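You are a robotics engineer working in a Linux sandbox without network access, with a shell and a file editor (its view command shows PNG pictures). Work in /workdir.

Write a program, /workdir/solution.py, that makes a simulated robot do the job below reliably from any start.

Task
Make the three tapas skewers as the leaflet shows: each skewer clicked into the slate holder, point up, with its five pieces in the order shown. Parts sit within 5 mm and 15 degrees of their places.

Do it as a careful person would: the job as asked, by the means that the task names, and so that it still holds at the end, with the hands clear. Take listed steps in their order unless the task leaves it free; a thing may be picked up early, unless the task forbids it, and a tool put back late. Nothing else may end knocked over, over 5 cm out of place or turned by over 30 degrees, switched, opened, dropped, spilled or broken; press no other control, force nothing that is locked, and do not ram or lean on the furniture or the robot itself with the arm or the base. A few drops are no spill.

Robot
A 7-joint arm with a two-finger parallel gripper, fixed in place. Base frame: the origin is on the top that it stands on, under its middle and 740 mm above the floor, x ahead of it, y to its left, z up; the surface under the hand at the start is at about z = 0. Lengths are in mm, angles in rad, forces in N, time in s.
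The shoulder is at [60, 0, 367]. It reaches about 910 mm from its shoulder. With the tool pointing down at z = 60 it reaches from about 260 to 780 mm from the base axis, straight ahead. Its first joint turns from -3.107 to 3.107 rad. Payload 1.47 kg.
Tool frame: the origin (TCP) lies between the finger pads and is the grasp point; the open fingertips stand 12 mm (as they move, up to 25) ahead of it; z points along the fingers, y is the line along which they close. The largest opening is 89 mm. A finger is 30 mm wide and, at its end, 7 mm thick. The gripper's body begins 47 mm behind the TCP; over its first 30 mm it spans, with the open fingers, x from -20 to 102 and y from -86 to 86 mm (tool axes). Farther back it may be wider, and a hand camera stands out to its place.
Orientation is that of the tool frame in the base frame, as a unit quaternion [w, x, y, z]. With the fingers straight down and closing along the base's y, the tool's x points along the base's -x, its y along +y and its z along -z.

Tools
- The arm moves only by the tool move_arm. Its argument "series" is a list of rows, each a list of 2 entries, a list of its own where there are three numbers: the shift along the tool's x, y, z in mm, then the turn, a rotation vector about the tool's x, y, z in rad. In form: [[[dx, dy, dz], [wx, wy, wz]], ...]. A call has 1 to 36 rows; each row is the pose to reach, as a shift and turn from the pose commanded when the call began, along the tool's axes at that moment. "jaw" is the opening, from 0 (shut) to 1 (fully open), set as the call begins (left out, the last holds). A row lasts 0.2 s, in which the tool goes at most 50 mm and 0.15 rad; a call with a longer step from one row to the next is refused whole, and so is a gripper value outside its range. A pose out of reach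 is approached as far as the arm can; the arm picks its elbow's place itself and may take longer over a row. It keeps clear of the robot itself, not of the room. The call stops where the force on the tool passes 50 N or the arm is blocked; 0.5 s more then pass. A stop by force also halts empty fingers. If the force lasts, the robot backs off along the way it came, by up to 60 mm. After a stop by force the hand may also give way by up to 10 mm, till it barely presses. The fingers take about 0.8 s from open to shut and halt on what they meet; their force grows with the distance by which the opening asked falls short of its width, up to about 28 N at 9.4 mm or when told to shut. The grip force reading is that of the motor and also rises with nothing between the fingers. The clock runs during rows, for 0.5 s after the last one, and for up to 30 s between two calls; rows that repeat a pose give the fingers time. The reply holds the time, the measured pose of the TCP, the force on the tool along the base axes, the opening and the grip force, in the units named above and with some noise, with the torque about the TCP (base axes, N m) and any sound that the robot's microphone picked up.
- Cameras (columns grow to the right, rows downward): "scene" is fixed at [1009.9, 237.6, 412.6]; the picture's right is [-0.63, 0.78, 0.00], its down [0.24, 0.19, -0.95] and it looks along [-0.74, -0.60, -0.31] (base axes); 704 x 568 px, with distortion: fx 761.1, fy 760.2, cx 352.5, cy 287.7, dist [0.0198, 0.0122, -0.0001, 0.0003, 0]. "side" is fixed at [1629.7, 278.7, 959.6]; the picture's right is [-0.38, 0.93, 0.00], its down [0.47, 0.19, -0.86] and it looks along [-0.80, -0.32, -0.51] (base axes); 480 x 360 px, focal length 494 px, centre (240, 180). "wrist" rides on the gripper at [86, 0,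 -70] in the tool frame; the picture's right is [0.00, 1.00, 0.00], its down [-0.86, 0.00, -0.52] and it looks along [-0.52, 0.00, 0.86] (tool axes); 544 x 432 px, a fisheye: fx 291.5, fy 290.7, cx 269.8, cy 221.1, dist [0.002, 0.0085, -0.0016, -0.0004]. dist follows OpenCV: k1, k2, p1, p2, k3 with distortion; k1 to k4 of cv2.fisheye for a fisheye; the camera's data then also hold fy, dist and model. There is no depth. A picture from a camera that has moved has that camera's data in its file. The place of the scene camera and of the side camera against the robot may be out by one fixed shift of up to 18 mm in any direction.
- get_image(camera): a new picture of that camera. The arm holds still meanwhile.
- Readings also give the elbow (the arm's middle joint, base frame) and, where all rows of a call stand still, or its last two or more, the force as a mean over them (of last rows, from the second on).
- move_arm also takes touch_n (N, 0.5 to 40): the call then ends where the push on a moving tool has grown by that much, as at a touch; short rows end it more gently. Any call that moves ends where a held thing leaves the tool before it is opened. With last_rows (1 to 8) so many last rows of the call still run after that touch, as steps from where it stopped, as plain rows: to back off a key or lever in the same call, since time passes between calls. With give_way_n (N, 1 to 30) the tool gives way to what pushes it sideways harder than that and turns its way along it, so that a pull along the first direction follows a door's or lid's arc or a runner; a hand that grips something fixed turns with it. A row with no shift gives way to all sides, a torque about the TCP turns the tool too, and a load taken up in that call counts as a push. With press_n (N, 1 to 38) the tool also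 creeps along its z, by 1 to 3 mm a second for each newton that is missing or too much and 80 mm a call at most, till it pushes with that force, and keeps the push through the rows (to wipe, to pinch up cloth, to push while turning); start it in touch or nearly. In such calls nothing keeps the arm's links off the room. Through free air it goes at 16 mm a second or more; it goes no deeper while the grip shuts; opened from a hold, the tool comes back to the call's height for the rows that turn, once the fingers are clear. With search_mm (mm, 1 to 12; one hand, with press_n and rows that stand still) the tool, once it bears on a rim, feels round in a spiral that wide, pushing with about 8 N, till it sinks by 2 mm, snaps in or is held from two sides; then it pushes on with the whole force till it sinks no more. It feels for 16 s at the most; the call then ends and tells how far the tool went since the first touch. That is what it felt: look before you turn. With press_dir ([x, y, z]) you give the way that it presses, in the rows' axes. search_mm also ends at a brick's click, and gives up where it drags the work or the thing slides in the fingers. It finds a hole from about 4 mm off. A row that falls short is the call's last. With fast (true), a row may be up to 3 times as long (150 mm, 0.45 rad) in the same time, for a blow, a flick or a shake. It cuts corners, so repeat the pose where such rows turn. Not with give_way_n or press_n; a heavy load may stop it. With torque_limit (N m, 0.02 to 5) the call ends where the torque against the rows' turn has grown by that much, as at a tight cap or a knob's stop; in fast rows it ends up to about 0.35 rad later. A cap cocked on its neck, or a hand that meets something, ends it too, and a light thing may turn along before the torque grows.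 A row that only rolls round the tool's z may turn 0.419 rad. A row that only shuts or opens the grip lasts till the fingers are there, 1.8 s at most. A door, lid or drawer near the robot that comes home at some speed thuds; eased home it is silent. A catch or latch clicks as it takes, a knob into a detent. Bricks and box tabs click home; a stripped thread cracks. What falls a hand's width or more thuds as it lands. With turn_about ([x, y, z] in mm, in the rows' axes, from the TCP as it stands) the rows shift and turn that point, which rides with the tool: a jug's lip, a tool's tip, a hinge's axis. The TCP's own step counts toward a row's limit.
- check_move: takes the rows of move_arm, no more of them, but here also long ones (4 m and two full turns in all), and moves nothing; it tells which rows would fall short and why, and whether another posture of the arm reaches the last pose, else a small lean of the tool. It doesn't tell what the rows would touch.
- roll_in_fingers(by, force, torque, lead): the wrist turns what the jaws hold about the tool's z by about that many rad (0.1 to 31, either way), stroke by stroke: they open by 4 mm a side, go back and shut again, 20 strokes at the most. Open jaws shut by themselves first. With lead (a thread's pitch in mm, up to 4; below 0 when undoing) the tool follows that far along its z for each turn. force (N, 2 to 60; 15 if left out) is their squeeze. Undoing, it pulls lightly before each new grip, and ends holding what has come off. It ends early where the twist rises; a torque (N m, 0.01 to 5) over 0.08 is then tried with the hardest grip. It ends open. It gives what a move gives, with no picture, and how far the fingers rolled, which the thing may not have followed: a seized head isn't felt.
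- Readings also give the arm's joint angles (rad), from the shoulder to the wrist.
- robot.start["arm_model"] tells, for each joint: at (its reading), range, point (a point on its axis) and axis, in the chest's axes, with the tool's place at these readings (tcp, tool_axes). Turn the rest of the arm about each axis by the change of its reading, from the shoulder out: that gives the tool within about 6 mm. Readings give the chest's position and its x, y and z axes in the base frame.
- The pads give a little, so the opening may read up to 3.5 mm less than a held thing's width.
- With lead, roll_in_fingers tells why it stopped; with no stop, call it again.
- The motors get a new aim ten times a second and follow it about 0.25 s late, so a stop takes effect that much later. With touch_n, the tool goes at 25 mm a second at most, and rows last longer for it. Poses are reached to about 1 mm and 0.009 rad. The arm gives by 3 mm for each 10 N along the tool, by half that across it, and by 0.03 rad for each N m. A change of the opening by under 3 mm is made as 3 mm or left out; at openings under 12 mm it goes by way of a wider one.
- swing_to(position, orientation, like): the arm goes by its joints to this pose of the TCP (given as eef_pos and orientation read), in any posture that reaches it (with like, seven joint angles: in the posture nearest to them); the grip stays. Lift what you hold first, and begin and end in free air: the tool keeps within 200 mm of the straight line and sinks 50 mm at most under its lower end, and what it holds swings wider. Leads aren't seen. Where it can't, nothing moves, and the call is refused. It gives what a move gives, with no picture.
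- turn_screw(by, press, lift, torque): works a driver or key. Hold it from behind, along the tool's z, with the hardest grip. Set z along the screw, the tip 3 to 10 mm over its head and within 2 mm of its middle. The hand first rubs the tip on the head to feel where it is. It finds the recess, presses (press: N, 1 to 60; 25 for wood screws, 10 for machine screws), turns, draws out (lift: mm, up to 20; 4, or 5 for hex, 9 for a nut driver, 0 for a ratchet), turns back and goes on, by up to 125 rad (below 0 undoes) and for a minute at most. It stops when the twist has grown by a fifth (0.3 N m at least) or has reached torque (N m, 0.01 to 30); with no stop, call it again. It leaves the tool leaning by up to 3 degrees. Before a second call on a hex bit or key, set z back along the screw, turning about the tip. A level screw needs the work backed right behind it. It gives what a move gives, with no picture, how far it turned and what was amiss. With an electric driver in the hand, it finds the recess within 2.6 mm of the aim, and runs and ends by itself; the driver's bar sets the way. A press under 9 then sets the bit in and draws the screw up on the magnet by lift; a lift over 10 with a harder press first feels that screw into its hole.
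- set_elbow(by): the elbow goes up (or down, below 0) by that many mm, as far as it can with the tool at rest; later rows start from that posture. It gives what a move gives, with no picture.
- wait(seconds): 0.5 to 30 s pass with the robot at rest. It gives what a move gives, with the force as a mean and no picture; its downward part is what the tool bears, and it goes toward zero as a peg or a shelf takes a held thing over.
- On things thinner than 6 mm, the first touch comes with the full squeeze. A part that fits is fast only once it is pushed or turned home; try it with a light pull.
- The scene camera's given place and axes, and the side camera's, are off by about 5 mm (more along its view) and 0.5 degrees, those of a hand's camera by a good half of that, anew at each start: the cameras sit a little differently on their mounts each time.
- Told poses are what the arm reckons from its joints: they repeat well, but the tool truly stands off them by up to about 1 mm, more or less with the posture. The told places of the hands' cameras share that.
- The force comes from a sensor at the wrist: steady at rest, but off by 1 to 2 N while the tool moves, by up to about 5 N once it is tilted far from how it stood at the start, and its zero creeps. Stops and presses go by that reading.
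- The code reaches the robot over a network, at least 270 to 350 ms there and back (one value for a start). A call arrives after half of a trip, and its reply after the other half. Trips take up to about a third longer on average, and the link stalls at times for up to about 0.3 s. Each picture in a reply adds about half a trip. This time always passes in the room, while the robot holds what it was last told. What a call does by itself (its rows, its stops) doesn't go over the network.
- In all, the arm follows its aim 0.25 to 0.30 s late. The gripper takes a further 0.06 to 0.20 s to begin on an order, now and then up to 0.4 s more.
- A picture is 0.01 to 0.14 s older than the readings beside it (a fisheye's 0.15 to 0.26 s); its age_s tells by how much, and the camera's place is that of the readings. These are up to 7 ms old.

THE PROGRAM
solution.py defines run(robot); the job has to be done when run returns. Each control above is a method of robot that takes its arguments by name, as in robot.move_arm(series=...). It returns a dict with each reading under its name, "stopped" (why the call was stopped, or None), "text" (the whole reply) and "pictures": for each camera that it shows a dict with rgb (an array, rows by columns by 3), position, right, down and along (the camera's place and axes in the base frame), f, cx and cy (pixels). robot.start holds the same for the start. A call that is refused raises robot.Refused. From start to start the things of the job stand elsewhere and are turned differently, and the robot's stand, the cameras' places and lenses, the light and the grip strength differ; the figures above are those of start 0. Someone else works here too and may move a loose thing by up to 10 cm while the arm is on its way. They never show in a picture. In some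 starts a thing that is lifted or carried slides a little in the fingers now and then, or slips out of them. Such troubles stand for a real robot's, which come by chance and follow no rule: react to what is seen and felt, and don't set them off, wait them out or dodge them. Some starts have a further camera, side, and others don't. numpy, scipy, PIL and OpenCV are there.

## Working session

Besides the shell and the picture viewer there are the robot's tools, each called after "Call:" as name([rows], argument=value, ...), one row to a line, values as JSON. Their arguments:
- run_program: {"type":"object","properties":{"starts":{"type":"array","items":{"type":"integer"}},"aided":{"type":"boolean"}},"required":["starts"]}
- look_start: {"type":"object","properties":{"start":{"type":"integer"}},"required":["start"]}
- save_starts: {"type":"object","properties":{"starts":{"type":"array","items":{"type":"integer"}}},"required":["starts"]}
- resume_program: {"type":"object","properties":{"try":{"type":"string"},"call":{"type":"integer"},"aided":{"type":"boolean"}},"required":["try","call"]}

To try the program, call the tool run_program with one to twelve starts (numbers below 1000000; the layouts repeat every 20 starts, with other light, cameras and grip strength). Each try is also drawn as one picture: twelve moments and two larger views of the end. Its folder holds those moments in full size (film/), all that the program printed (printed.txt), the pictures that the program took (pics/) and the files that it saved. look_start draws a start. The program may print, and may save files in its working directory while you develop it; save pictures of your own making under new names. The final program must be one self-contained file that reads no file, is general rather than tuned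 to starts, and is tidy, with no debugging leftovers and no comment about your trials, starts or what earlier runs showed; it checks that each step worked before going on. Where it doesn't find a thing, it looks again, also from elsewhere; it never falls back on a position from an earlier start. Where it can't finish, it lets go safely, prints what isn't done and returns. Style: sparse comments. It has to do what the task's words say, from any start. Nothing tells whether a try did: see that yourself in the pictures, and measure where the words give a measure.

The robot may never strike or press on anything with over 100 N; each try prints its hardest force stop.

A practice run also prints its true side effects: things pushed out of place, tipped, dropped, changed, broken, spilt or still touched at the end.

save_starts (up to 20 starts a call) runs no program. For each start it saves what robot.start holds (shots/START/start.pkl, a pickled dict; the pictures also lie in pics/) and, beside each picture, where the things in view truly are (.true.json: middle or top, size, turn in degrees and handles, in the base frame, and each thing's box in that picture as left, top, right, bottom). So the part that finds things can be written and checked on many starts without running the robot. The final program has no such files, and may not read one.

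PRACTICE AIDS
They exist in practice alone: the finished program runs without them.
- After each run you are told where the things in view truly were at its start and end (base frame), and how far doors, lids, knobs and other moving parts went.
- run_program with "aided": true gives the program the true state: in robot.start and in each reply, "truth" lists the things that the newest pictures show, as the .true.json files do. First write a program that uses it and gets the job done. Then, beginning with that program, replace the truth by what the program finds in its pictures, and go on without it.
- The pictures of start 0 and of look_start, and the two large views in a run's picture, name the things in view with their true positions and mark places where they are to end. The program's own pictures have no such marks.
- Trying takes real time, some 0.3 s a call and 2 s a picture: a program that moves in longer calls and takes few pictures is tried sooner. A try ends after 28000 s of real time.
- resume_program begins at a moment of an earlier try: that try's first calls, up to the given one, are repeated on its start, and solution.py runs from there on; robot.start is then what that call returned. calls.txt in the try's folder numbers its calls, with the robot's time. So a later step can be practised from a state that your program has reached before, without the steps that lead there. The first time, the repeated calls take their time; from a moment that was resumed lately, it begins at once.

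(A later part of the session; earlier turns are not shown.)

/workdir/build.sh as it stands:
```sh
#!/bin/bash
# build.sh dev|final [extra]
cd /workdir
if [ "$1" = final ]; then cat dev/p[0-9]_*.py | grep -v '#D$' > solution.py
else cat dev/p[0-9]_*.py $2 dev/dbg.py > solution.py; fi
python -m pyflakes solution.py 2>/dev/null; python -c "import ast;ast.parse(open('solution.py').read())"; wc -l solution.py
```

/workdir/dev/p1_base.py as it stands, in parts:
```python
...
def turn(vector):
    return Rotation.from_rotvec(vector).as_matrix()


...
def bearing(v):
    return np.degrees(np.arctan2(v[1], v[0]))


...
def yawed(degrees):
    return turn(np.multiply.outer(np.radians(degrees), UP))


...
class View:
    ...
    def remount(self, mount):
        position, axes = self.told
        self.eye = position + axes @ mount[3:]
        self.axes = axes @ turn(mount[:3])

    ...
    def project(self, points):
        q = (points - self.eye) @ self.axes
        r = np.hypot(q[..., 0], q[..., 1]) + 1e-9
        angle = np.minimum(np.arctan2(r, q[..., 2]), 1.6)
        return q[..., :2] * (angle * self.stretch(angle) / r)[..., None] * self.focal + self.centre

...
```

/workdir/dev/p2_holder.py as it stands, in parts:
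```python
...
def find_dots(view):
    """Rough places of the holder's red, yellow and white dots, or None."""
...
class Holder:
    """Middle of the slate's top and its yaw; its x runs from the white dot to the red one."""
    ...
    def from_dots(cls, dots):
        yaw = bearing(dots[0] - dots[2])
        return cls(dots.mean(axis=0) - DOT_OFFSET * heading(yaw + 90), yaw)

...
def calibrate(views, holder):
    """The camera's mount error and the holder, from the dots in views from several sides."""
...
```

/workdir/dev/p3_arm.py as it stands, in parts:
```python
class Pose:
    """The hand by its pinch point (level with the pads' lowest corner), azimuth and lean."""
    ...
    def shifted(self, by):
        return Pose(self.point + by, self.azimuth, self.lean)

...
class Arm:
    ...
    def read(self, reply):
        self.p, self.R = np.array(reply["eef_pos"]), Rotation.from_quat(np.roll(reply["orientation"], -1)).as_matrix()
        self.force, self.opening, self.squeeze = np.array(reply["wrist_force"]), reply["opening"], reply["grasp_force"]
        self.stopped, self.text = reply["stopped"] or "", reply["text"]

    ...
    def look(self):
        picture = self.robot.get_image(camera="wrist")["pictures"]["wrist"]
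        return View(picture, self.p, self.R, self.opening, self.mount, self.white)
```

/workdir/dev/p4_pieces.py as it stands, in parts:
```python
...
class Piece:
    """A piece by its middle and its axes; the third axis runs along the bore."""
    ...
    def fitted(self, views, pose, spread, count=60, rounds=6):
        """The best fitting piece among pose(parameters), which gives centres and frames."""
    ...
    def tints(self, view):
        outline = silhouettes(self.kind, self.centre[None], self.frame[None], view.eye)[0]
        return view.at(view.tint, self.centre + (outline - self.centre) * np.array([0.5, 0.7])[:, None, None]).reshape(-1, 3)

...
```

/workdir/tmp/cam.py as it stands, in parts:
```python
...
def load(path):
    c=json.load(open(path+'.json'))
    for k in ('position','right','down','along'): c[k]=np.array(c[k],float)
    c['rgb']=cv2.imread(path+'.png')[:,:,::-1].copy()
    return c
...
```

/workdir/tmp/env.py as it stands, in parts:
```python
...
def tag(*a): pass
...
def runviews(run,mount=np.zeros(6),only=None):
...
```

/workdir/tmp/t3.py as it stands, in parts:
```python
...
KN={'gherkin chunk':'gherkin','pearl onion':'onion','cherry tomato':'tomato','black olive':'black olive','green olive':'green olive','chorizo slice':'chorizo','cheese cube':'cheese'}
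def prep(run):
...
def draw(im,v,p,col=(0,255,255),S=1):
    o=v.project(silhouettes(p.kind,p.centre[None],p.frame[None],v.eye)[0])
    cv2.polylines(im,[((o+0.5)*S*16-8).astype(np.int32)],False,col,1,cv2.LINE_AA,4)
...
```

Call:
resume_program(try="010_start9", call=78)

```text
start 9: the program ran to its end; ended at 342 s after 109 calls; force stops 0; side effects: none; picture: runs/016_start9/film.png
truly, at the start (base frame, mm): slate skewer holder middle [175.0, -330.0, 16.0], turned 180.0 degrees; gherkin chunk middle [19.0, -467.0, 12.0], turned 19.0 degrees; pearl onion middle [371.0, -222.0, 14.0], turned 180.0 degrees; cherry tomato middle [198.0, -453.0, 12.0], turned 5.0 degrees; black olive middle [373.0, -285.0, 15.0], turned 180.0 degrees; green olive middle [375.0, -350.0, 17.0], turned 180.0 degrees; chorizo slice middle [-23.0, -295.0, 10.0], turned 180.0 degrees; cheese cube middle [-29.0, -230.0, 12.0], turned 180.0 degrees; green olive middle [445.0, -350.0, 17.0], turned -163.0 degrees; cheese cube middle [-97.0, -230.0, 12.0], turned -163.0 degrees; cherry tomato middle [-90.0, -430.0, 16.0], turned -163.0 degrees; chorizo slice middle [-91.0, -295.0, 10.0], turned -163.0 degrees; pearl onion middle [439.0, -222.0, 14.0], turned -163.0 degrees; gherkin chunk middle [-89.0, -365.0, 12.0], turned -163.0 degrees; green olive middle [509.0, -350.0, 17.0], turned -146.0 degrees; black olive middle [447.0, -285.0, 15.0], turned -163.0 degrees
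truly, at the end (base frame, mm): slate skewer holder middle [175.0, -330.0, 16.0], turned 180.0 degrees; gherkin chunk middle [19.0, -467.0, 12.0], turned 19.0 degrees; pearl onion middle [371.0, -222.0, 14.0], turned 180.0 degrees; cherry tomato middle [198.0, -453.0, 12.0], turned 5.0 degrees; black olive middle [373.0, -285.0, 15.0], turned 180.0 degrees; green olive middle [375.0, -350.0, 17.0], turned 180.0 degrees; chorizo slice middle [-21.0, -296.0, 10.0], turned 178.0 degrees; cheese cube middle [-29.0, -230.0, 12.0], turned 180.0 degrees; green olive middle [445.0, -350.0, 17.0], turned -163.0 degrees; cheese cube middle [-97.0, -230.0, 12.0], turned -163.0 degrees; cherry tomato middle [-90.0, -430.0, 16.0], turned -163.0 degrees; chorizo slice middle [-91.0, -295.0, 10.0], turned -163.0 degrees; pearl onion middle [439.0, -222.0, 14.0], turned -163.0 degrees; gherkin chunk middle [245.0, -329.0, 62.0], turned -119.0 degrees; green olive middle [509.0, -350.0, 17.0], turned -146.0 degrees; black olive middle [447.0, -285.0, 15.0], turned -163.0 degrees
29.4: 29.6 0.0 | 29.6 0.0 | 29.6 0.1 | 29.6 0.1 | 29.6 0.1 | 29.6 0.0 | 
28.4: 28.7 0.1 | 28.7 0.2 | 28.7 0.1 | 28.7 0.0 | 28.7 0.0 | 28.7 0.1 | 
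27.8: 28.1 1.2 | 28.4 0.9 | 27.5 1.0 | 28.1 0.6 | 28.4 0.8 | 27.5 1.0 | 
27.4: 28.1 0.2 L| 27.5 0.8 | 28.1 0.1 | 27.5 0.1 L| 27.2 0.9 | 27.5 1.5 | 
27.0: 27.2 0.8 | 27.2 0.1 L| 26.9 0.8 | 27.2 1.8 | 27.5 1.2 | 27.2 1.1 | 
26.6: 27.5 1.0 | 26.9 1.0 | 27.5 0.7 | 26.9 1.7 | 26.4 0.1 L| 27.2 0.6 | 
26.6: 26.9 1.2 | 27.2 1.3 | 27.2 1.2 | 26.9 1.2 | 27.2 1.2 | 27.2 1.0 | 
26.3: 26.9 1.2 | 26.4 1.5 | 26.9 1.6 | 27.2 1.0 | 26.4 1.4 | 26.4 0.6 | 
26.3: 27.2 1.3 | 26.9 1.6 | 27.2 1.5 | 26.4 1.3 | 26.9 1.6 | 27.2 0.8 |
```

```bash
cd /workdir && python - <<'E'
import glob,cv2,numpy as np
def pics(run): return sorted(f for f in glob.glob(f'runs/{run}/pics/*.png') if not f.split('/')[-1].startswith('000'))
a=pics('010_start0'); b=pics('010_start9')
ims=[cv2.resize(cv2.imread(f)[200:400,190:350],None,fx=3,fy=3,interpolation=cv2.INTER_CUBIC) for f in (a[8],a[9],a[10],a[11])]
ims2=[cv2.resize(cv2.imread(f)[200:400,190:350],None,fx=3,fy=3,interpolation=cv2.INTER_CUBIC) for f in (b[8],b[9],b[11],b[13])]
cv2.imwrite('tmp/a.png',np.vstack([np.hstack(ims),np.hstack(ims2)]))
E
sed -e 's/ q \[[^]]*\]//' runs/010_start5/log.txt | tail -14 | cut -c1-170; python - <<'E'
import pickle
m=pickle.load(open('/workdir/runs/010_start5/meta.pkl','rb'))
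for i,x in enumerate(m):
    print(i,x['tag'],[t['centre'] for t in x['truth'] if 'gherkin' in t['name']])
E
```

```text
## look gherkin
66 move_ 18 {'jaw': 0.45} t 134.4 p [4.7, -314.6, 81.4] F [-0.5, 0.5, -0.9] o 40.1 0.1  
67 pic 16 wrist
   blob tomato [  10.3 -381.    16.7] [0.79, 0.63, 0.66, 0.63]
   blob tomato [ 161.7 -387.6   12.7] [0.83, 0.7, 0.67, 0.88]
   blob chorizo [  77.  -245.7   10.7] [0.69, 0.61, 0.68, 1.35]
   blob chorizo [   9.  -245.5   10.7] [0.7, 0.61, 0.65, 1.11]
   blob gherkin [  10.4 -315.6   12.7] [0.74, 0.65, 0.5, 0.64]
   blob cheese [   2.8 -180.7   12.7] [0.75, 0.6, 0.61, 0.6]
   blob cheese [  70.9 -180.7   12.7] [0.74, 0.59, 0.63, 0.57]
seen [  10.4 -315.6   12.7] [0.74, 0.65, 0.49, 0.64]
68 move_ 2  t 136.4 p [5.3, -316.5, 66.4] F [-0.5, 0.3, -0.9] o 40.1 0.0  
69 move_ 7 {'touch_n': 3} t 138.7 p [5.4, -315.8, 36.4] F [-0.4, 0.3, -1.0] o 40.1 0.0  
70 move_ 2 {'jaw': 0.23} t 140.4 p [5.7, -315.9, 36.5] F [-0.5, 0.4, -1.1] o 20.7 0.0  ['mean force: [-0.43, 0.33, -1.07]']
0 search -84.82783917490346 [[266.0, -409.0, 8.0], [11.0, -315.0, 12.0]]
1 search -124.82783917490346 [[266.0, -409.0, 8.0], [11.0, -315.0, 12.0]]
2 search -44.82783917490346 [[266.0, -409.0, 8.0], [11.0, -315.0, 12.0]]
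3 survey (0, -40) [[266.0, -409.0, 8.0], [11.0, -315.0, 12.0]]
4 survey (-240, -30) [[266.0, -409.0, 8.0], [11.0, -315.0, 12.0]]
5 survey (-130, -20) [[266.0, -409.0, 8.0], [11.0, -315.0, 12.0]]
6 survey (0, 0) [[266.0, -409.0, 8.0], [11.0, -315.0, 12.0]]
7 survey (60, 20) [[266.0, -409.0, 8.0], [11.0, -315.0, 12.0]]
8 survey (280, 0) [[266.0, -409.0, 8.0], [11.0, -315.0, 12.0]]
9 survey (200, -40) [[266.0, -409.0, 8.0], [11.0, -315.0, 12.0]]
10 skewer 0 [[266.0, -409.0, 8.0], [11.0, -315.0, 12.0]]
11 skewer 0 [[266.0, -409.0, 8.0], [11.0, -315.0, 12.0]]
12 skewer 1 [[266.0, -409.0, 8.0], [11.0, -315.0, 12.0]]
13 skewer 1 [[266.0, -409.0, 8.0], [11.0, -315.0, 12.0]]
14 skewer 2 [[266.0, -409.0, 8.0], [11.0, -315.0, 12.0]]
15 skewer 2 [[266.0, -409.0, 8.0], [11.0, -315.0, 12.0]]
16 look gherkin [[266.0, -409.0, 8.0], [11.0, -315.0, 12.0]]
```

View /workdir/tmp/a.png

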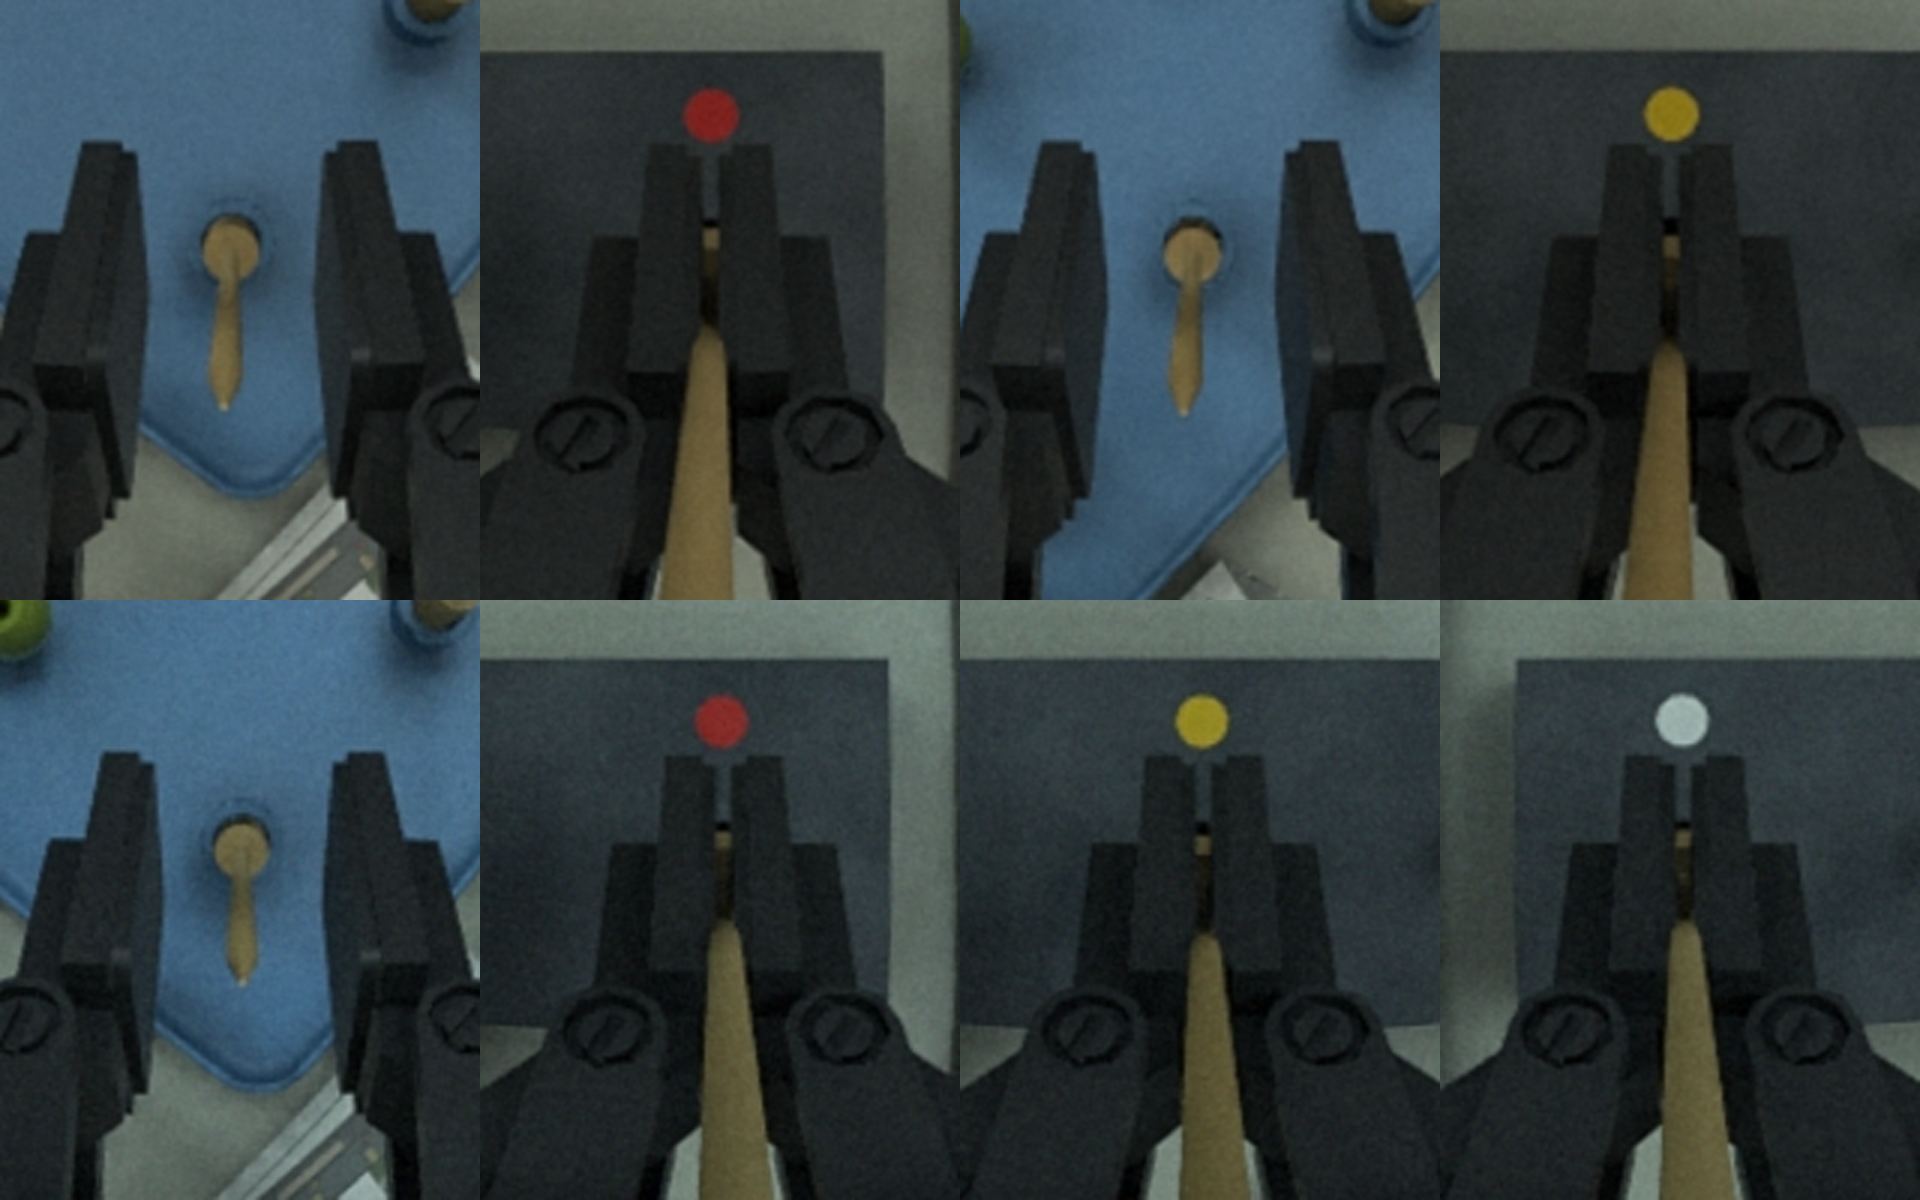

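```bash
cd /workdir && cat tmp/env.py tmp/t3.py; cat > solution.py <<'E'
import numpy as np
from scipy.spatial.transform import Rotation
def run(robot):
    R = Rotation.from_quat(np.roll(robot.start["orientation"], -1)).as_matrix()
    hold = [[[0, 0, 0], [0, 0, 0]]]
    print(robot.start["eef_pos"])
    r = robot.move_arm(series=hold * 5, press_n=14, search_mm=4, press_dir=(-R[2]).tolist())
    print(r["text"])
    for f in (24, 32):
        if "snap" in r["text"]: break
        r = robot.move_arm(series=hold * 5, press_n=f, press_dir=(-R[2]).tolist())
        print(r["text"])
    r = robot.move_arm(series=hold * 4, press_n=2, press_dir=(-R[2]).tolist())
    print(r["eef_pos"], r["wrist_force"])
    r = robot.move_arm(series=hold * 2, jaw=0.3)
    r = robot.move_arm(series=[[(R[2] * 35 * k).tolist(), [0, 0, 0]] for k in range(1, 5)])
    robot.get_image(camera="wrist")
E
```

```text
import sys,glob,time,json,pickle,os; sys.path.insert(0,'/workdir/tmp')
for _f in sorted(glob.glob('/workdir/dev/p[0-9]_*.py')): exec(compile(open(_f).read(),_f,'exec'))
from cam import load
def note(*a): pass
def tag(*a): pass
np.set_printoptions(precision=2,suppress=True,linewidth=200)
def quatR(q): return Rotation.from_quat(np.roll(q,-1)).as_matrix()
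def runviews(run,mount=np.zeros(6),only=None):
    M=pickle.load(open(f'/workdir/runs/{run}/meta.pkl','rb'))
    fs=sorted(f for f in glob.glob(f'/workdir/runs/{run}/pics/*.png') if not os.path.basename(f).startswith('000'))
    fs=fs[len(fs)-len(M):]
    out=[]
    for i,(f,m) in enumerate(zip(fs,M)):
        if m['cam']!='wrist' or (only and not only(i,m)): continue
        v=View(load(f[:-4]),np.array(m['p']),quatR(m['quat']),m['opening'],mount); v.tag=m['tag']; v.truth=m['truth']; v.i=i; v.run=run; out.append(v)
    return out
def startview(s):
    d=pickle.load(open(f'/workdir/shots/{s}/start.pkl','rb'))
    v=View(d['pictures']['wrist'],np.array(d['eef_pos']),quatR(d['orientation']),d['opening'],np.zeros(6))
    v.truth=json.load(open(f'/workdir/shots/{s}/pics/000_wrist.true.json'))['things']; return v
exec(open('tmp/env.py').read())
KN={'gherkin chunk':'gherkin','pearl onion':'onion','cherry tomato':'tomato','black olive':'black olive','green olive':'green olive','chorizo slice':'chorizo','cheese cube':'cheese'}
def prep(run):
    V=runviews(run)
    for v in V:
        d=find_dots(v)
        if d is not None: break
    m,h=calibrate(V[:12],Holder.from_dots(d))
    g=np.array([h.place(x,y,-32) for x in range(-90,91,10) for y in (70,80,90,100)])
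    c=np.concatenate([v.at(v.rgb,g)[v.at(v.free,g)>0.99] for v in V[:12]]); w=np.median(c,0)
    for v in V: v.remount(m); v.white=w
    return V,h
def draw(im,v,p,col=(0,255,255),S=1):
    o=v.project(silhouettes(p.kind,p.centre[None],p.frame[None],v.eye)[0])
    cv2.polylines(im,[((o+0.5)*S*16-8).astype(np.int32)],False,col,1,cv2.LINE_AA,4)
if __name__=='__main__':
    for run in sys.argv[1:]:
        V,h=prep(run); R={}
        t0=time.time(); n=0
        for v in V:
            for t in v.truth:
                if t['name'] not in KN: continue
                P=np.array(t['centre'])
                if v.at(v.free,P+CIRCLE*18).min()<1 or (v.eye[2]-P[2])<0.75*np.linalg.norm(v.eye-P): continue
                p=Piece(KN[t['name']],P+[1.5,-1.5,h.top[2]-32]).standing([v]); n+=1
                R.setdefault(p.kind,[]).append([*(p.centre-P)[:2],p.outline,p.mouth,p.off_colour,*np.median(p.tints(v),0),wrap(bearing(p.frame[:,0])-t['yaw'],90)*(p.kind=='cheese')])
        print(run,h.top,(time.time()-t0)/n)
        for k,r in R.items(): r=np.array(r); print(f'{k:12}',len(r),r.mean(0),r.std(0))
        v=V[-5]; im=v.rgb[:,:,::-1]*(0.5+0.5*v.free[...,None]); cv2.imwrite('tmp/a.png',im)
```

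Call:
resume_program(try="010_start0", call=42)

```text
start 0: the program ran to its end; ended at 110 s after 7 calls; force stops 0; side effects: none; picture: runs/017_start0/film.png
truly, at the start (base frame, mm): slate skewer holder middle [275.0, -280.0, 16.0], turned 180.0 degrees; gherkin chunk middle [148.0, -392.0, 8.0], turned 160.0 degrees; pearl onion middle [471.0, -172.0, 14.0], turned 180.0 degrees; cherry tomato middle [63.0, -345.0, 16.0], turned 139.0 degrees; black olive middle [473.0, -235.0, 15.0], turned 180.0 degrees; green olive middle [269.0, -397.0, 13.0], turned 99.0 degrees; chorizo slice middle [77.0, -245.0, 10.0], turned 180.0 degrees; cheese cube middle [71.0, -180.0, 12.0], turned 180.0 degrees; green olive middle [545.0, -300.0, 17.0], turned -163.0 degrees; cheese cube middle [3.0, -180.0, 12.0], turned -163.0 degrees; cherry tomato middle [10.0, -380.0, 16.0], turned -163.0 degrees; chorizo slice middle [9.0, -245.0, 10.0], turned -163.0 degrees; pearl onion middle [539.0, -172.0, 14.0], turned -163.0 degrees; gherkin chunk middle [11.0, -315.0, 12.0], turned -163.0 degrees; green olive middle [609.0, -300.0, 17.0], turned -146.0 degrees; black olive middle [547.0, -235.0, 15.0], turned -163.0 degrees
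truly, at the end (base frame, mm): slate skewer holder middle [275.0, -280.0, 16.0], turned 180.0 degrees; gherkin chunk middle [148.0, -392.0, 8.0], turned 160.0 degrees; pearl onion middle [471.0, -172.0, 14.0], turned 180.0 degrees; cherry tomato middle [63.0, -345.0, 16.0], turned 139.0 degrees; black olive middle [473.0, -235.0, 15.0], turned 180.0 degrees; green olive middle [269.0, -397.0, 13.0], turned 99.0 degrees; chorizo slice middle [77.0, -245.0, 10.0], turned 180.0 degrees; cheese cube middle [71.0, -180.0, 12.0], turned 180.0 degrees; green olive middle [545.0, -300.0, 17.0], turned -163.0 degrees; cheese cube middle [3.0, -180.0, 12.0], turned -163.0 degrees; cherry tomato middle [10.0, -380.0, 16.0], turned -163.0 degrees; chorizo slice middle [9.0, -245.0, 10.0], turned -163.0 degrees; pearl onion middle [539.0, -172.0, 14.0], turned -163.0 degrees; gherkin chunk middle [11.0, -315.0, 12.0], turned -163.0 degrees; green olive middle [609.0, -300.0, 17.0], turned -146.0 degrees; black olive middle [547.0, -235.0, 15.0], turned -163.0 degrees
[276.2, -285.3, 103.0]
time_s: 100.8
eef_pos: [282.1, -292.7, 101.4]
orientation: [-0.229, 0.667, 0.67, 0.232]
wrist_force: [1.6, 0.9, 7.5]
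mean force: [-0.27, 0.79, 9.07]
wrist_torque: [-0.05, 0.09, 0.08]
opening: 3.1
grasp_force: 24.9
joint angles: [-0.988, 0.531, -0.108, 2.068, 0.37, 1.183, -2.927]
elbow: [162.2, -163.9, 592.9]
joints allow a turn about the tool's z of: [6.283, -0.175]
the tool went since the first touch: [5.6, -7.3, -1.5]
chest position: [0.2, -0.2, 367.0]
chest axes: [[1.0, 0.0, 0.0001], [0.0, 1.0, -0.0001], [-0.0001, 0.0001, 1.0]]
time_s: 102.7
eef_pos: [282.1, -296.1, 101.3]
orientation: [-0.228, 0.667, 0.67, 0.232]
wrist_force: [0.0, 1.0, 25.3]
mean force: [0.14, 1.84, 21.63]
wrist_torque: [0.05, 0.22, 0.09]
opening: 3.1
grasp_force: 24.7
joint angles: [-0.99, 0.536, -0.108, 2.058, 0.368, 1.187, -2.927]
elbow: [161.9, -166.0, 592.1]
joints allow a turn about the tool's z of: [6.283, -0.175]
chest position: [0.1, -0.1, 367.0]
chest axes: [[1.0, 0.0, 0.0002], [0.0, 1.0, -0.0002], [-0.0002, 0.0002, 1.0]]
time_s: 104.6
eef_pos: [282.5, -298.6, 100.8]
orientation: [-0.228, 0.668, 0.67, 0.23]
wrist_force: [-1.4, 0.3, 31.4]
mean force: [-1.31, 0.64, 30.63]
wrist_torque: [0.12, 0.31, 0.08]
opening: 3.1
grasp_force: 24.7
joint angles: [-0.99, 0.541, -0.11, 2.047, 0.367, 1.189, -2.923]
elbow: [163.1, -166.9, 591.1]
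joints allow a turn about the tool's z of: [6.283, -0.175]
chest position: [0.1, -0.1, 367.0]
chest axes: [[1.0, 0.0, 0.0003], [0.0, 1.0, -0.0003], [-0.0003, 0.0003, 1.0]]
[279.8, -292.1, 101.0] [1.1, 0.0, 1.9]
```

```bash
cd /workdir && cat > dev/e8.py <<'E'


def run(robot):
    arm = Arm(robot)
    pose = Pose([0, 0, 0], 90.0)
    arm.pose = pose = pose.shifted(arm.p - pose.p)
    print(pose.point)
    z = pose.point[2]
    for dy in (-1.6, -0.8, 0, 0.8, 1.6):
        for dx in (-1.6, -0.8, 0, 0.8, 1.6):
            up = pose.shifted(np.array([dx, dy, -2.5]))
            arm.go(up)
            ok = arm.go(up.shifted(-6 * UP), step=1.5, touch_n=2)
            print("%5.1f %5.1f %s |" % (*(arm.p - pose.p)[:2], "in " if ok else "%3.0f" % (arm.p[2] - pose.p[2])), end="")
            arm.go(arm.pose.at(z - 2.5))
        print()
    arm.look()
E
./build.sh dev dev/e8.py
```

```text
1104 solution.py
```

Call:
resume_program(try="010_start0", call=41)

```text
start 0: the program ran to its end; ended at 190 s after 76 calls; force stops 0; side effects: bd skewer1 is still touched; picture: runs/018_start0/film.png
truly, at the start (base frame, mm): slate skewer holder middle [275.0, -280.0, 16.0], turned 180.0 degrees; gherkin chunk middle [148.0, -392.0, 8.0], turned 160.0 degrees; pearl onion middle [471.0, -172.0, 14.0], turned 180.0 degrees; cherry tomato middle [63.0, -345.0, 16.0], turned 139.0 degrees; black olive middle [473.0, -235.0, 15.0], turned 180.0 degrees; green olive middle [269.0, -397.0, 13.0], turned 99.0 degrees; chorizo slice middle [77.0, -245.0, 10.0], turned 180.0 degrees; cheese cube middle [71.0, -180.0, 12.0], turned 180.0 degrees; green olive middle [545.0, -300.0, 17.0], turned -163.0 degrees; cheese cube middle [3.0, -180.0, 12.0], turned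 -163.0 degrees; cherry tomato middle [10.0, -380.0, 16.0], turned -163.0 degrees; chorizo slice middle [9.0, -245.0, 10.0], turned -163.0 degrees; pearl onion middle [539.0, -172.0, 14.0], turned -163.0 degrees; gherkin chunk middle [11.0, -315.0, 12.0], turned -163.0 degrees; green olive middle [609.0, -300.0, 17.0], turned -146.0 degrees; black olive middle [547.0, -235.0, 15.0], turned -163.0 degrees
truly, at the end (base frame, mm): slate skewer holder middle [275.0, -280.0, 16.0], turned 180.0 degrees; gherkin chunk middle [148.0, -392.0, 8.0], turned 160.0 degrees; pearl onion middle [471.0, -172.0, 14.0], turned 180.0 degrees; cherry tomato middle [63.0, -345.0, 16.0], turned 139.0 degrees; black olive middle [473.0, -235.0, 15.0], turned 180.0 degrees; green olive middle [269.0, -397.0, 13.0], turned 99.0 degrees; chorizo slice middle [77.0, -245.0, 10.0], turned 180.0 degrees; cheese cube middle [71.0, -180.0, 12.0], turned 180.0 degrees; green olive middle [545.0, -300.0, 17.0], turned -163.0 degrees; cheese cube middle [3.0, -180.0, 12.0], turned -163.0 degrees; cherry tomato middle [10.0, -380.0, 16.0], turned -163.0 degrees; chorizo slice middle [9.0, -245.0, 10.0], turned -163.0 degrees; pearl onion middle [539.0, -172.0, 14.0], turned -163.0 degrees; gherkin chunk middle [11.0, -315.0, 12.0], turned -163.0 degrees; green olive middle [609.0, -300.0, 17.0], turned -146.0 degrees; black olive middle [547.0, -235.0, 15.0], turned -163.0 degrees
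[ 276.1 -280.    77.9]
 -1.2  -1.8  -4 | -0.7  -1.5  -4 | -0.5  -1.9  -4 |  0.9  -0.8  -4 |  1.4  -2.2  -4 |
 -1.9  -0.6  -4 | -0.6  -0.9  -4 |  0.3  -0.4  -4 |  0.8  -1.3  -4 |  1.9  -0.5  -4 |
 -1.6  -0.1  -4 | -1.1   0.1  -4 |  0.5  -0.1  -4 |  0.2  -0.5  -4 |  1.8   0.1  -4 |
 -1.3   1.3  -6 | -0.2   0.9  -6 | -0.1   1.0 in  |  0.3   0.5  -6 |  1.8   0.4  -5 |
 -0.8   1.2 in  | -0.4   2.2 in  | -0.4   2.0 in  |  0.7   1.4  -5 |  1.7   1.7  -4 |
```

```bash
cd /workdir && cat > tmp/t6.py <<'E'
exec(open('tmp/t3.py').read().split("if __name__")[0])
V,h=prep(sys.argv[1]); ims=[]
for v in V:
    if not v.tag.startswith('hover'): continue
    kind=' '.join(v.tag.split()[1:-1])
    P=min((np.array(t['centre']) for t in v.truth if KN.get(t['name'])==kind),key=lambda c:np.linalg.norm(c-v.p))
    P=P+[0,0,0]
    pin=v.p+v.R@[-13,0,25]; centre=np.array([*pin[:2],P[2]]); axes=yawed(bearing(v.R[:,0]))
    sq=axes*[1,np.clip(v.opening/2/SHAPES[kind].radius,.8,1),1]
    def place(t): return centre+t[:,:3]@axes.T, sq@turn(np.outer(t[:,3],[0,1,0]))
    p=Piece(kind,centre,axes).fitted([v],place,[2.5,0.6,1.0,0.1],200,8)
    print(kind,(p.centre-centre)@axes,(P-centre)@axes,round(np.degrees((p.frame[:,2]@axes)[0]),1),np.round([p.outline,p.mouth,p.off_colour],2),np.median(p.tints(v),0))
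    S=4; im=cv2.resize(np.clip(v.rgb[:,:,::-1]*1.6,0,255).astype(np.uint8),None,fx=S,fy=S,interpolation=cv2.INTER_CUBIC); draw(im,v,p,S=S)
    o=v.project(p.centre+p.frame[:,2]*p.shape.height/2+CIRCLE@p.frame.T*p.shape.bore); cv2.polylines(im,[((o+0.5)*S*16-8).astype(np.int32)],False,(0,255,255),1,cv2.LINE_AA,4)
    ims.append(im[250*S:340*S,225*S:315*S])
while len(ims)%5: ims.append(ims[0]*0)
cv2.imwrite('tmp/a.png',np.vstack([np.hstack(ims[i:i+5]) for i in range(0,len(ims),5)]))
E
python tmp/t6.py 010_start9
```

```text
gherkin [-0.63  0.01 -1.07] [0.18 0.81 0.  ] 4.3 [0.49 0.41 1.95] [-0.06 -0.43 -1.12]
chorizo [ 0.27 -0.12  2.58] [ 1.38 -0.3   0.  ] 13.3 [0.66 0.61 2.3 ] [ 0.79 -0.52 -1.64]
chorizo [-0.36  0.01 -1.59] [0.6  0.33 0.  ] 15.3 [0.67 0.61 2.55] [ 0.79 -0.49 -1.7 ]
onion [ 0.74 -0.51  3.53] [0.68 0.14 0.  ] 0.9 [0.33 0.29 1.88] [-0.03  0.01 -0.75]
cheese [ 0.49 -0.1   1.11] [0.87 0.1  0.  ] 2.1 [0.46 0.29 2.85] [ 0.04 -0.29 -1.17]
onion [ 0.69 -0.31  6.35] [ 0.47 -0.08  0.  ] 1.5 [0.37 0.24 2.18] [-0.03  0.01 -0.76]
tomato [0.66 0.58 1.93] [0.79 0.6  0.  ] -4.7 [0.65 0.47 2.38] [ 1.29 -0.83 -1.31]
green olive [ 1.28 -0.28 -0.32] [1.59 0.2  0.  ] -2.8 [0.51 0.43 1.82] [-0.09 -0.83 -1.12]
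gherkin [-1.17 -0.43 -0.43] [0.71 0.32 0.  ] 15.4 [0.49 0.4  2.31] [-0.06 -0.43 -1.  ]
black olive [ 1.   -0.18  3.91] [ 0.89 -0.23  0.  ] 17.6 [0.48 0.35 1.98] [-0.02  0.07 -2.36]
cheese [-0.46 -0.23 -5.11] [-0.21  0.2   0.  ] -3.1 [0.44 0.32 2.61] [ 0.04 -0.3  -1.1 ]
green olive [-0.41 -0.08  4.86] [-0.71  0.17  0.  ] -0.4 [0.48 0.46 2.22] [-0.09 -0.88 -1.21]
green olive [ 0.55 -0.04  4.29] [0.57 0.4  0.  ] -1.6 [0.5  0.52 1.68] [-0.12 -0.79 -1.22]
tomato [ 0.53 -0.08  2.23] [ 0.93 -0.07  0.  ] -2.4 [0.64 0.48 2.67] [ 1.31 -0.8  -1.53]
black olive [-0.09 -0.32  0.61] [ 0.49 -0.58  0.  ] 0.0 [0.49 0.3  2.23] [-0.03  0.07 -2.5 ]
```

View /workdir/tmp/a.png

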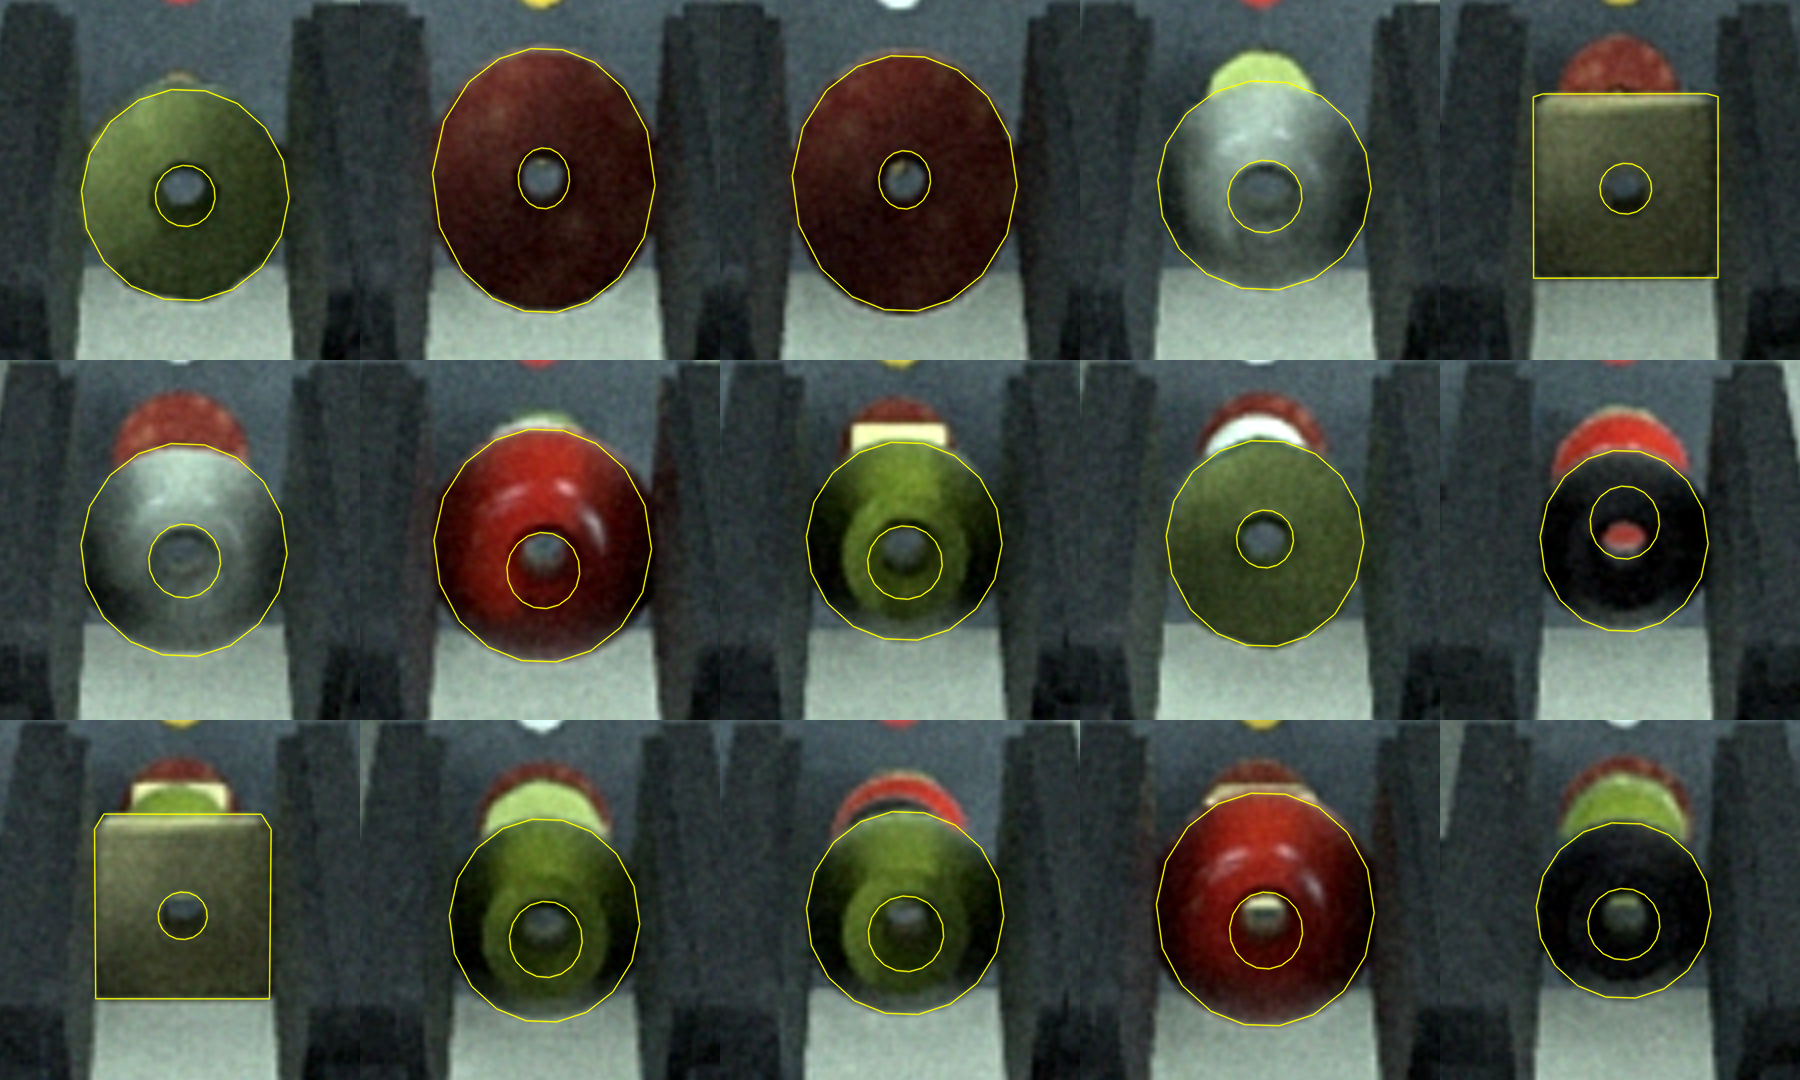

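```bash
cd /workdir && cat > tmp/t7.py <<'E'
exec(open('tmp/t3.py').read().split("if __name__")[0])
def finger_offset(views, step=0.1):
    lines = np.stack(np.meshgrid([15.0], np.arange(-70, 70.01, step), np.arange(-15, 8, 2.0), indexing="ij"), -1)[0].transpose(1, 0, 2)
    shade = np.mean([np.log(cv2.GaussianBlur(view.at(view.rgb, view.p + lines @ view.R.T)[..., 1], (0, 0), 2) + 10) for view in views], axis=0)
    edges = np.gradient(shade, axis=1)
    match = sum(np.convolve(row, -row) for row in edges)
    mid = len(match) // 2
    k = match[mid - 80:mid + 81].argmax() - 80
    return k * step / 2
for run in sys.argv[1:]:
    V=[v for v in runviews(run)]
    S=[v for v in V if v.tag.startswith('survey')]
    for v in V:
        d=find_dots(v)
        if d is not None: break
    print(run,'raw',finger_offset(S),[round(finger_offset([v]),2) for v in S])
    m,h=calibrate(S,Holder.from_dots(d))
    for v in V: v.remount(m)
    print('  cal',m*[1e3,1e3,1e3,1,1,1],h.top,finger_offset(S), 'skewer pics',[round(finger_offset([v]),2) for v in V if v.tag.startswith('skewer')], [t['centre'] for t in V[3].truth if 'holder' in t['name']])
E
python tmp/t7.py 010_start9 010_start0 010_start5 009_start7 007_start3; python - <<'E'
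import pickle
m=pickle.load(open('/workdir/runs/010_start9/meta.pkl','rb'))
print([(t['name'][:7],t['centre'],t['tilt']) for t in m[-1]['truth']])
E
```

```text
010_start9 raw 0.35000000000000003 [np.float64(0.4), np.float64(0.75), np.float64(0.0), np.float64(-0.1), np.float64(0.6), np.float64(0.3), np.float64(0.4)]
  cal [ 3.06  0.36 -1.74  0.35  1.37 -2.65] [ 174.9  -330.47   32.24] 0.8500000000000001 skewer pics [np.float64(1.1), np.float64(0.95), np.float64(0.6), np.float64(0.9), np.float64(0.75), np.float64(1.15)] [[175.0, -330.0, 16.0]]
010_start0 raw -1.05 [np.float64(-1.0), np.float64(-0.85), np.float64(-1.1), np.float64(-0.95), np.float64(-0.9), np.float64(-1.4), np.float64(-1.2)]
  cal [-5.    1.39  2.71  1.71  1.77  2.73] [ 276.44 -279.72   32.5 ] 0.7000000000000001 skewer pics [np.float64(0.8), np.float64(1.2), np.float64(0.85), np.float64(0.65)] [[275.0, -280.0, 16.0]]
010_start5 raw -2.1 [np.float64(-2.2), np.float64(-1.8), np.float64(-2.1), np.float64(-2.45), np.float64(-2.35), np.float64(-1.85), np.float64(-2.15)]
  cal [ 2.2  -1.69 -0.64  2.75  0.58  1.97] [ 274.71 -279.79   32.74] 0.5 skewer pics [np.float64(0.7), np.float64(0.7), np.float64(0.45), np.float64(0.45), np.float64(0.85), np.float64(0.35)] [[275.0, -280.0, 16.0]]
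009_start7 raw -2.3000000000000003 [np.float64(-1.6), np.float64(-2.4), np.float64(-2.3), np.float64(-2.55), np.float64(-2.5), np.float64(-2.35), np.float64(-2.4)]
  cal [ 2.67 -0.87 -2.02  2.29  1.9  -2.96] [ 274.75 -280.27   32.69] -0.05 skewer pics [np.float64(0.15), np.float64(0.95), np.float64(0.3), np.float64(0.25), np.float64(0.35), np.float64(0.3)] [[275.0, -280.0, 16.0]]
007_start3 raw 1.6 [np.float64(1.55), np.float64(1.55), np.float64(1.6), np.float64(1.45), np.float64(1.6), np.float64(1.95), np.float64(1.3)]
  cal [-2.26  1.75  4.46 -0.95  1.   -4.12] [ 325.27 -329.34   32.86] 0.65 skewer pics [] [[325.0, -330.0, 16.0]]
[('slate s', [175.0, -330.0, 16.0], 0), ('gherkin', [105.0, -329.0, 94.0], 0), ('pearl o', [244.0, -330.0, 80.0], 0), ('cherry ', [174.0, -330.0, 136.0], 0), ('black o', [104.0, -329.0, 139.0], 0), ('green o', [174.0, -331.0, 95.0], 0), ('chorizo', [174.0, -329.0, 60.0], 0), ('cheese ', [175.0, -330.0, 74.0], 0), ('green o', [104.0, -330.0, 115.0], 0), ('cheese ', [175.0, -330.0, 116.0], 0), ('cherry ', [245.0, -331.0, 102.0], 0), ('chorizo', [105.0, -329.0, 60.0], 0), ('pearl o', [104.0, -331.0, 76.0], 0), ('gherkin', [245.0, -329.0, 62.0], 0), ('green o', [244.0, -330.0, 149.0], 0), ('black o', [245.0, -331.0, 125.0], 0)]
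```

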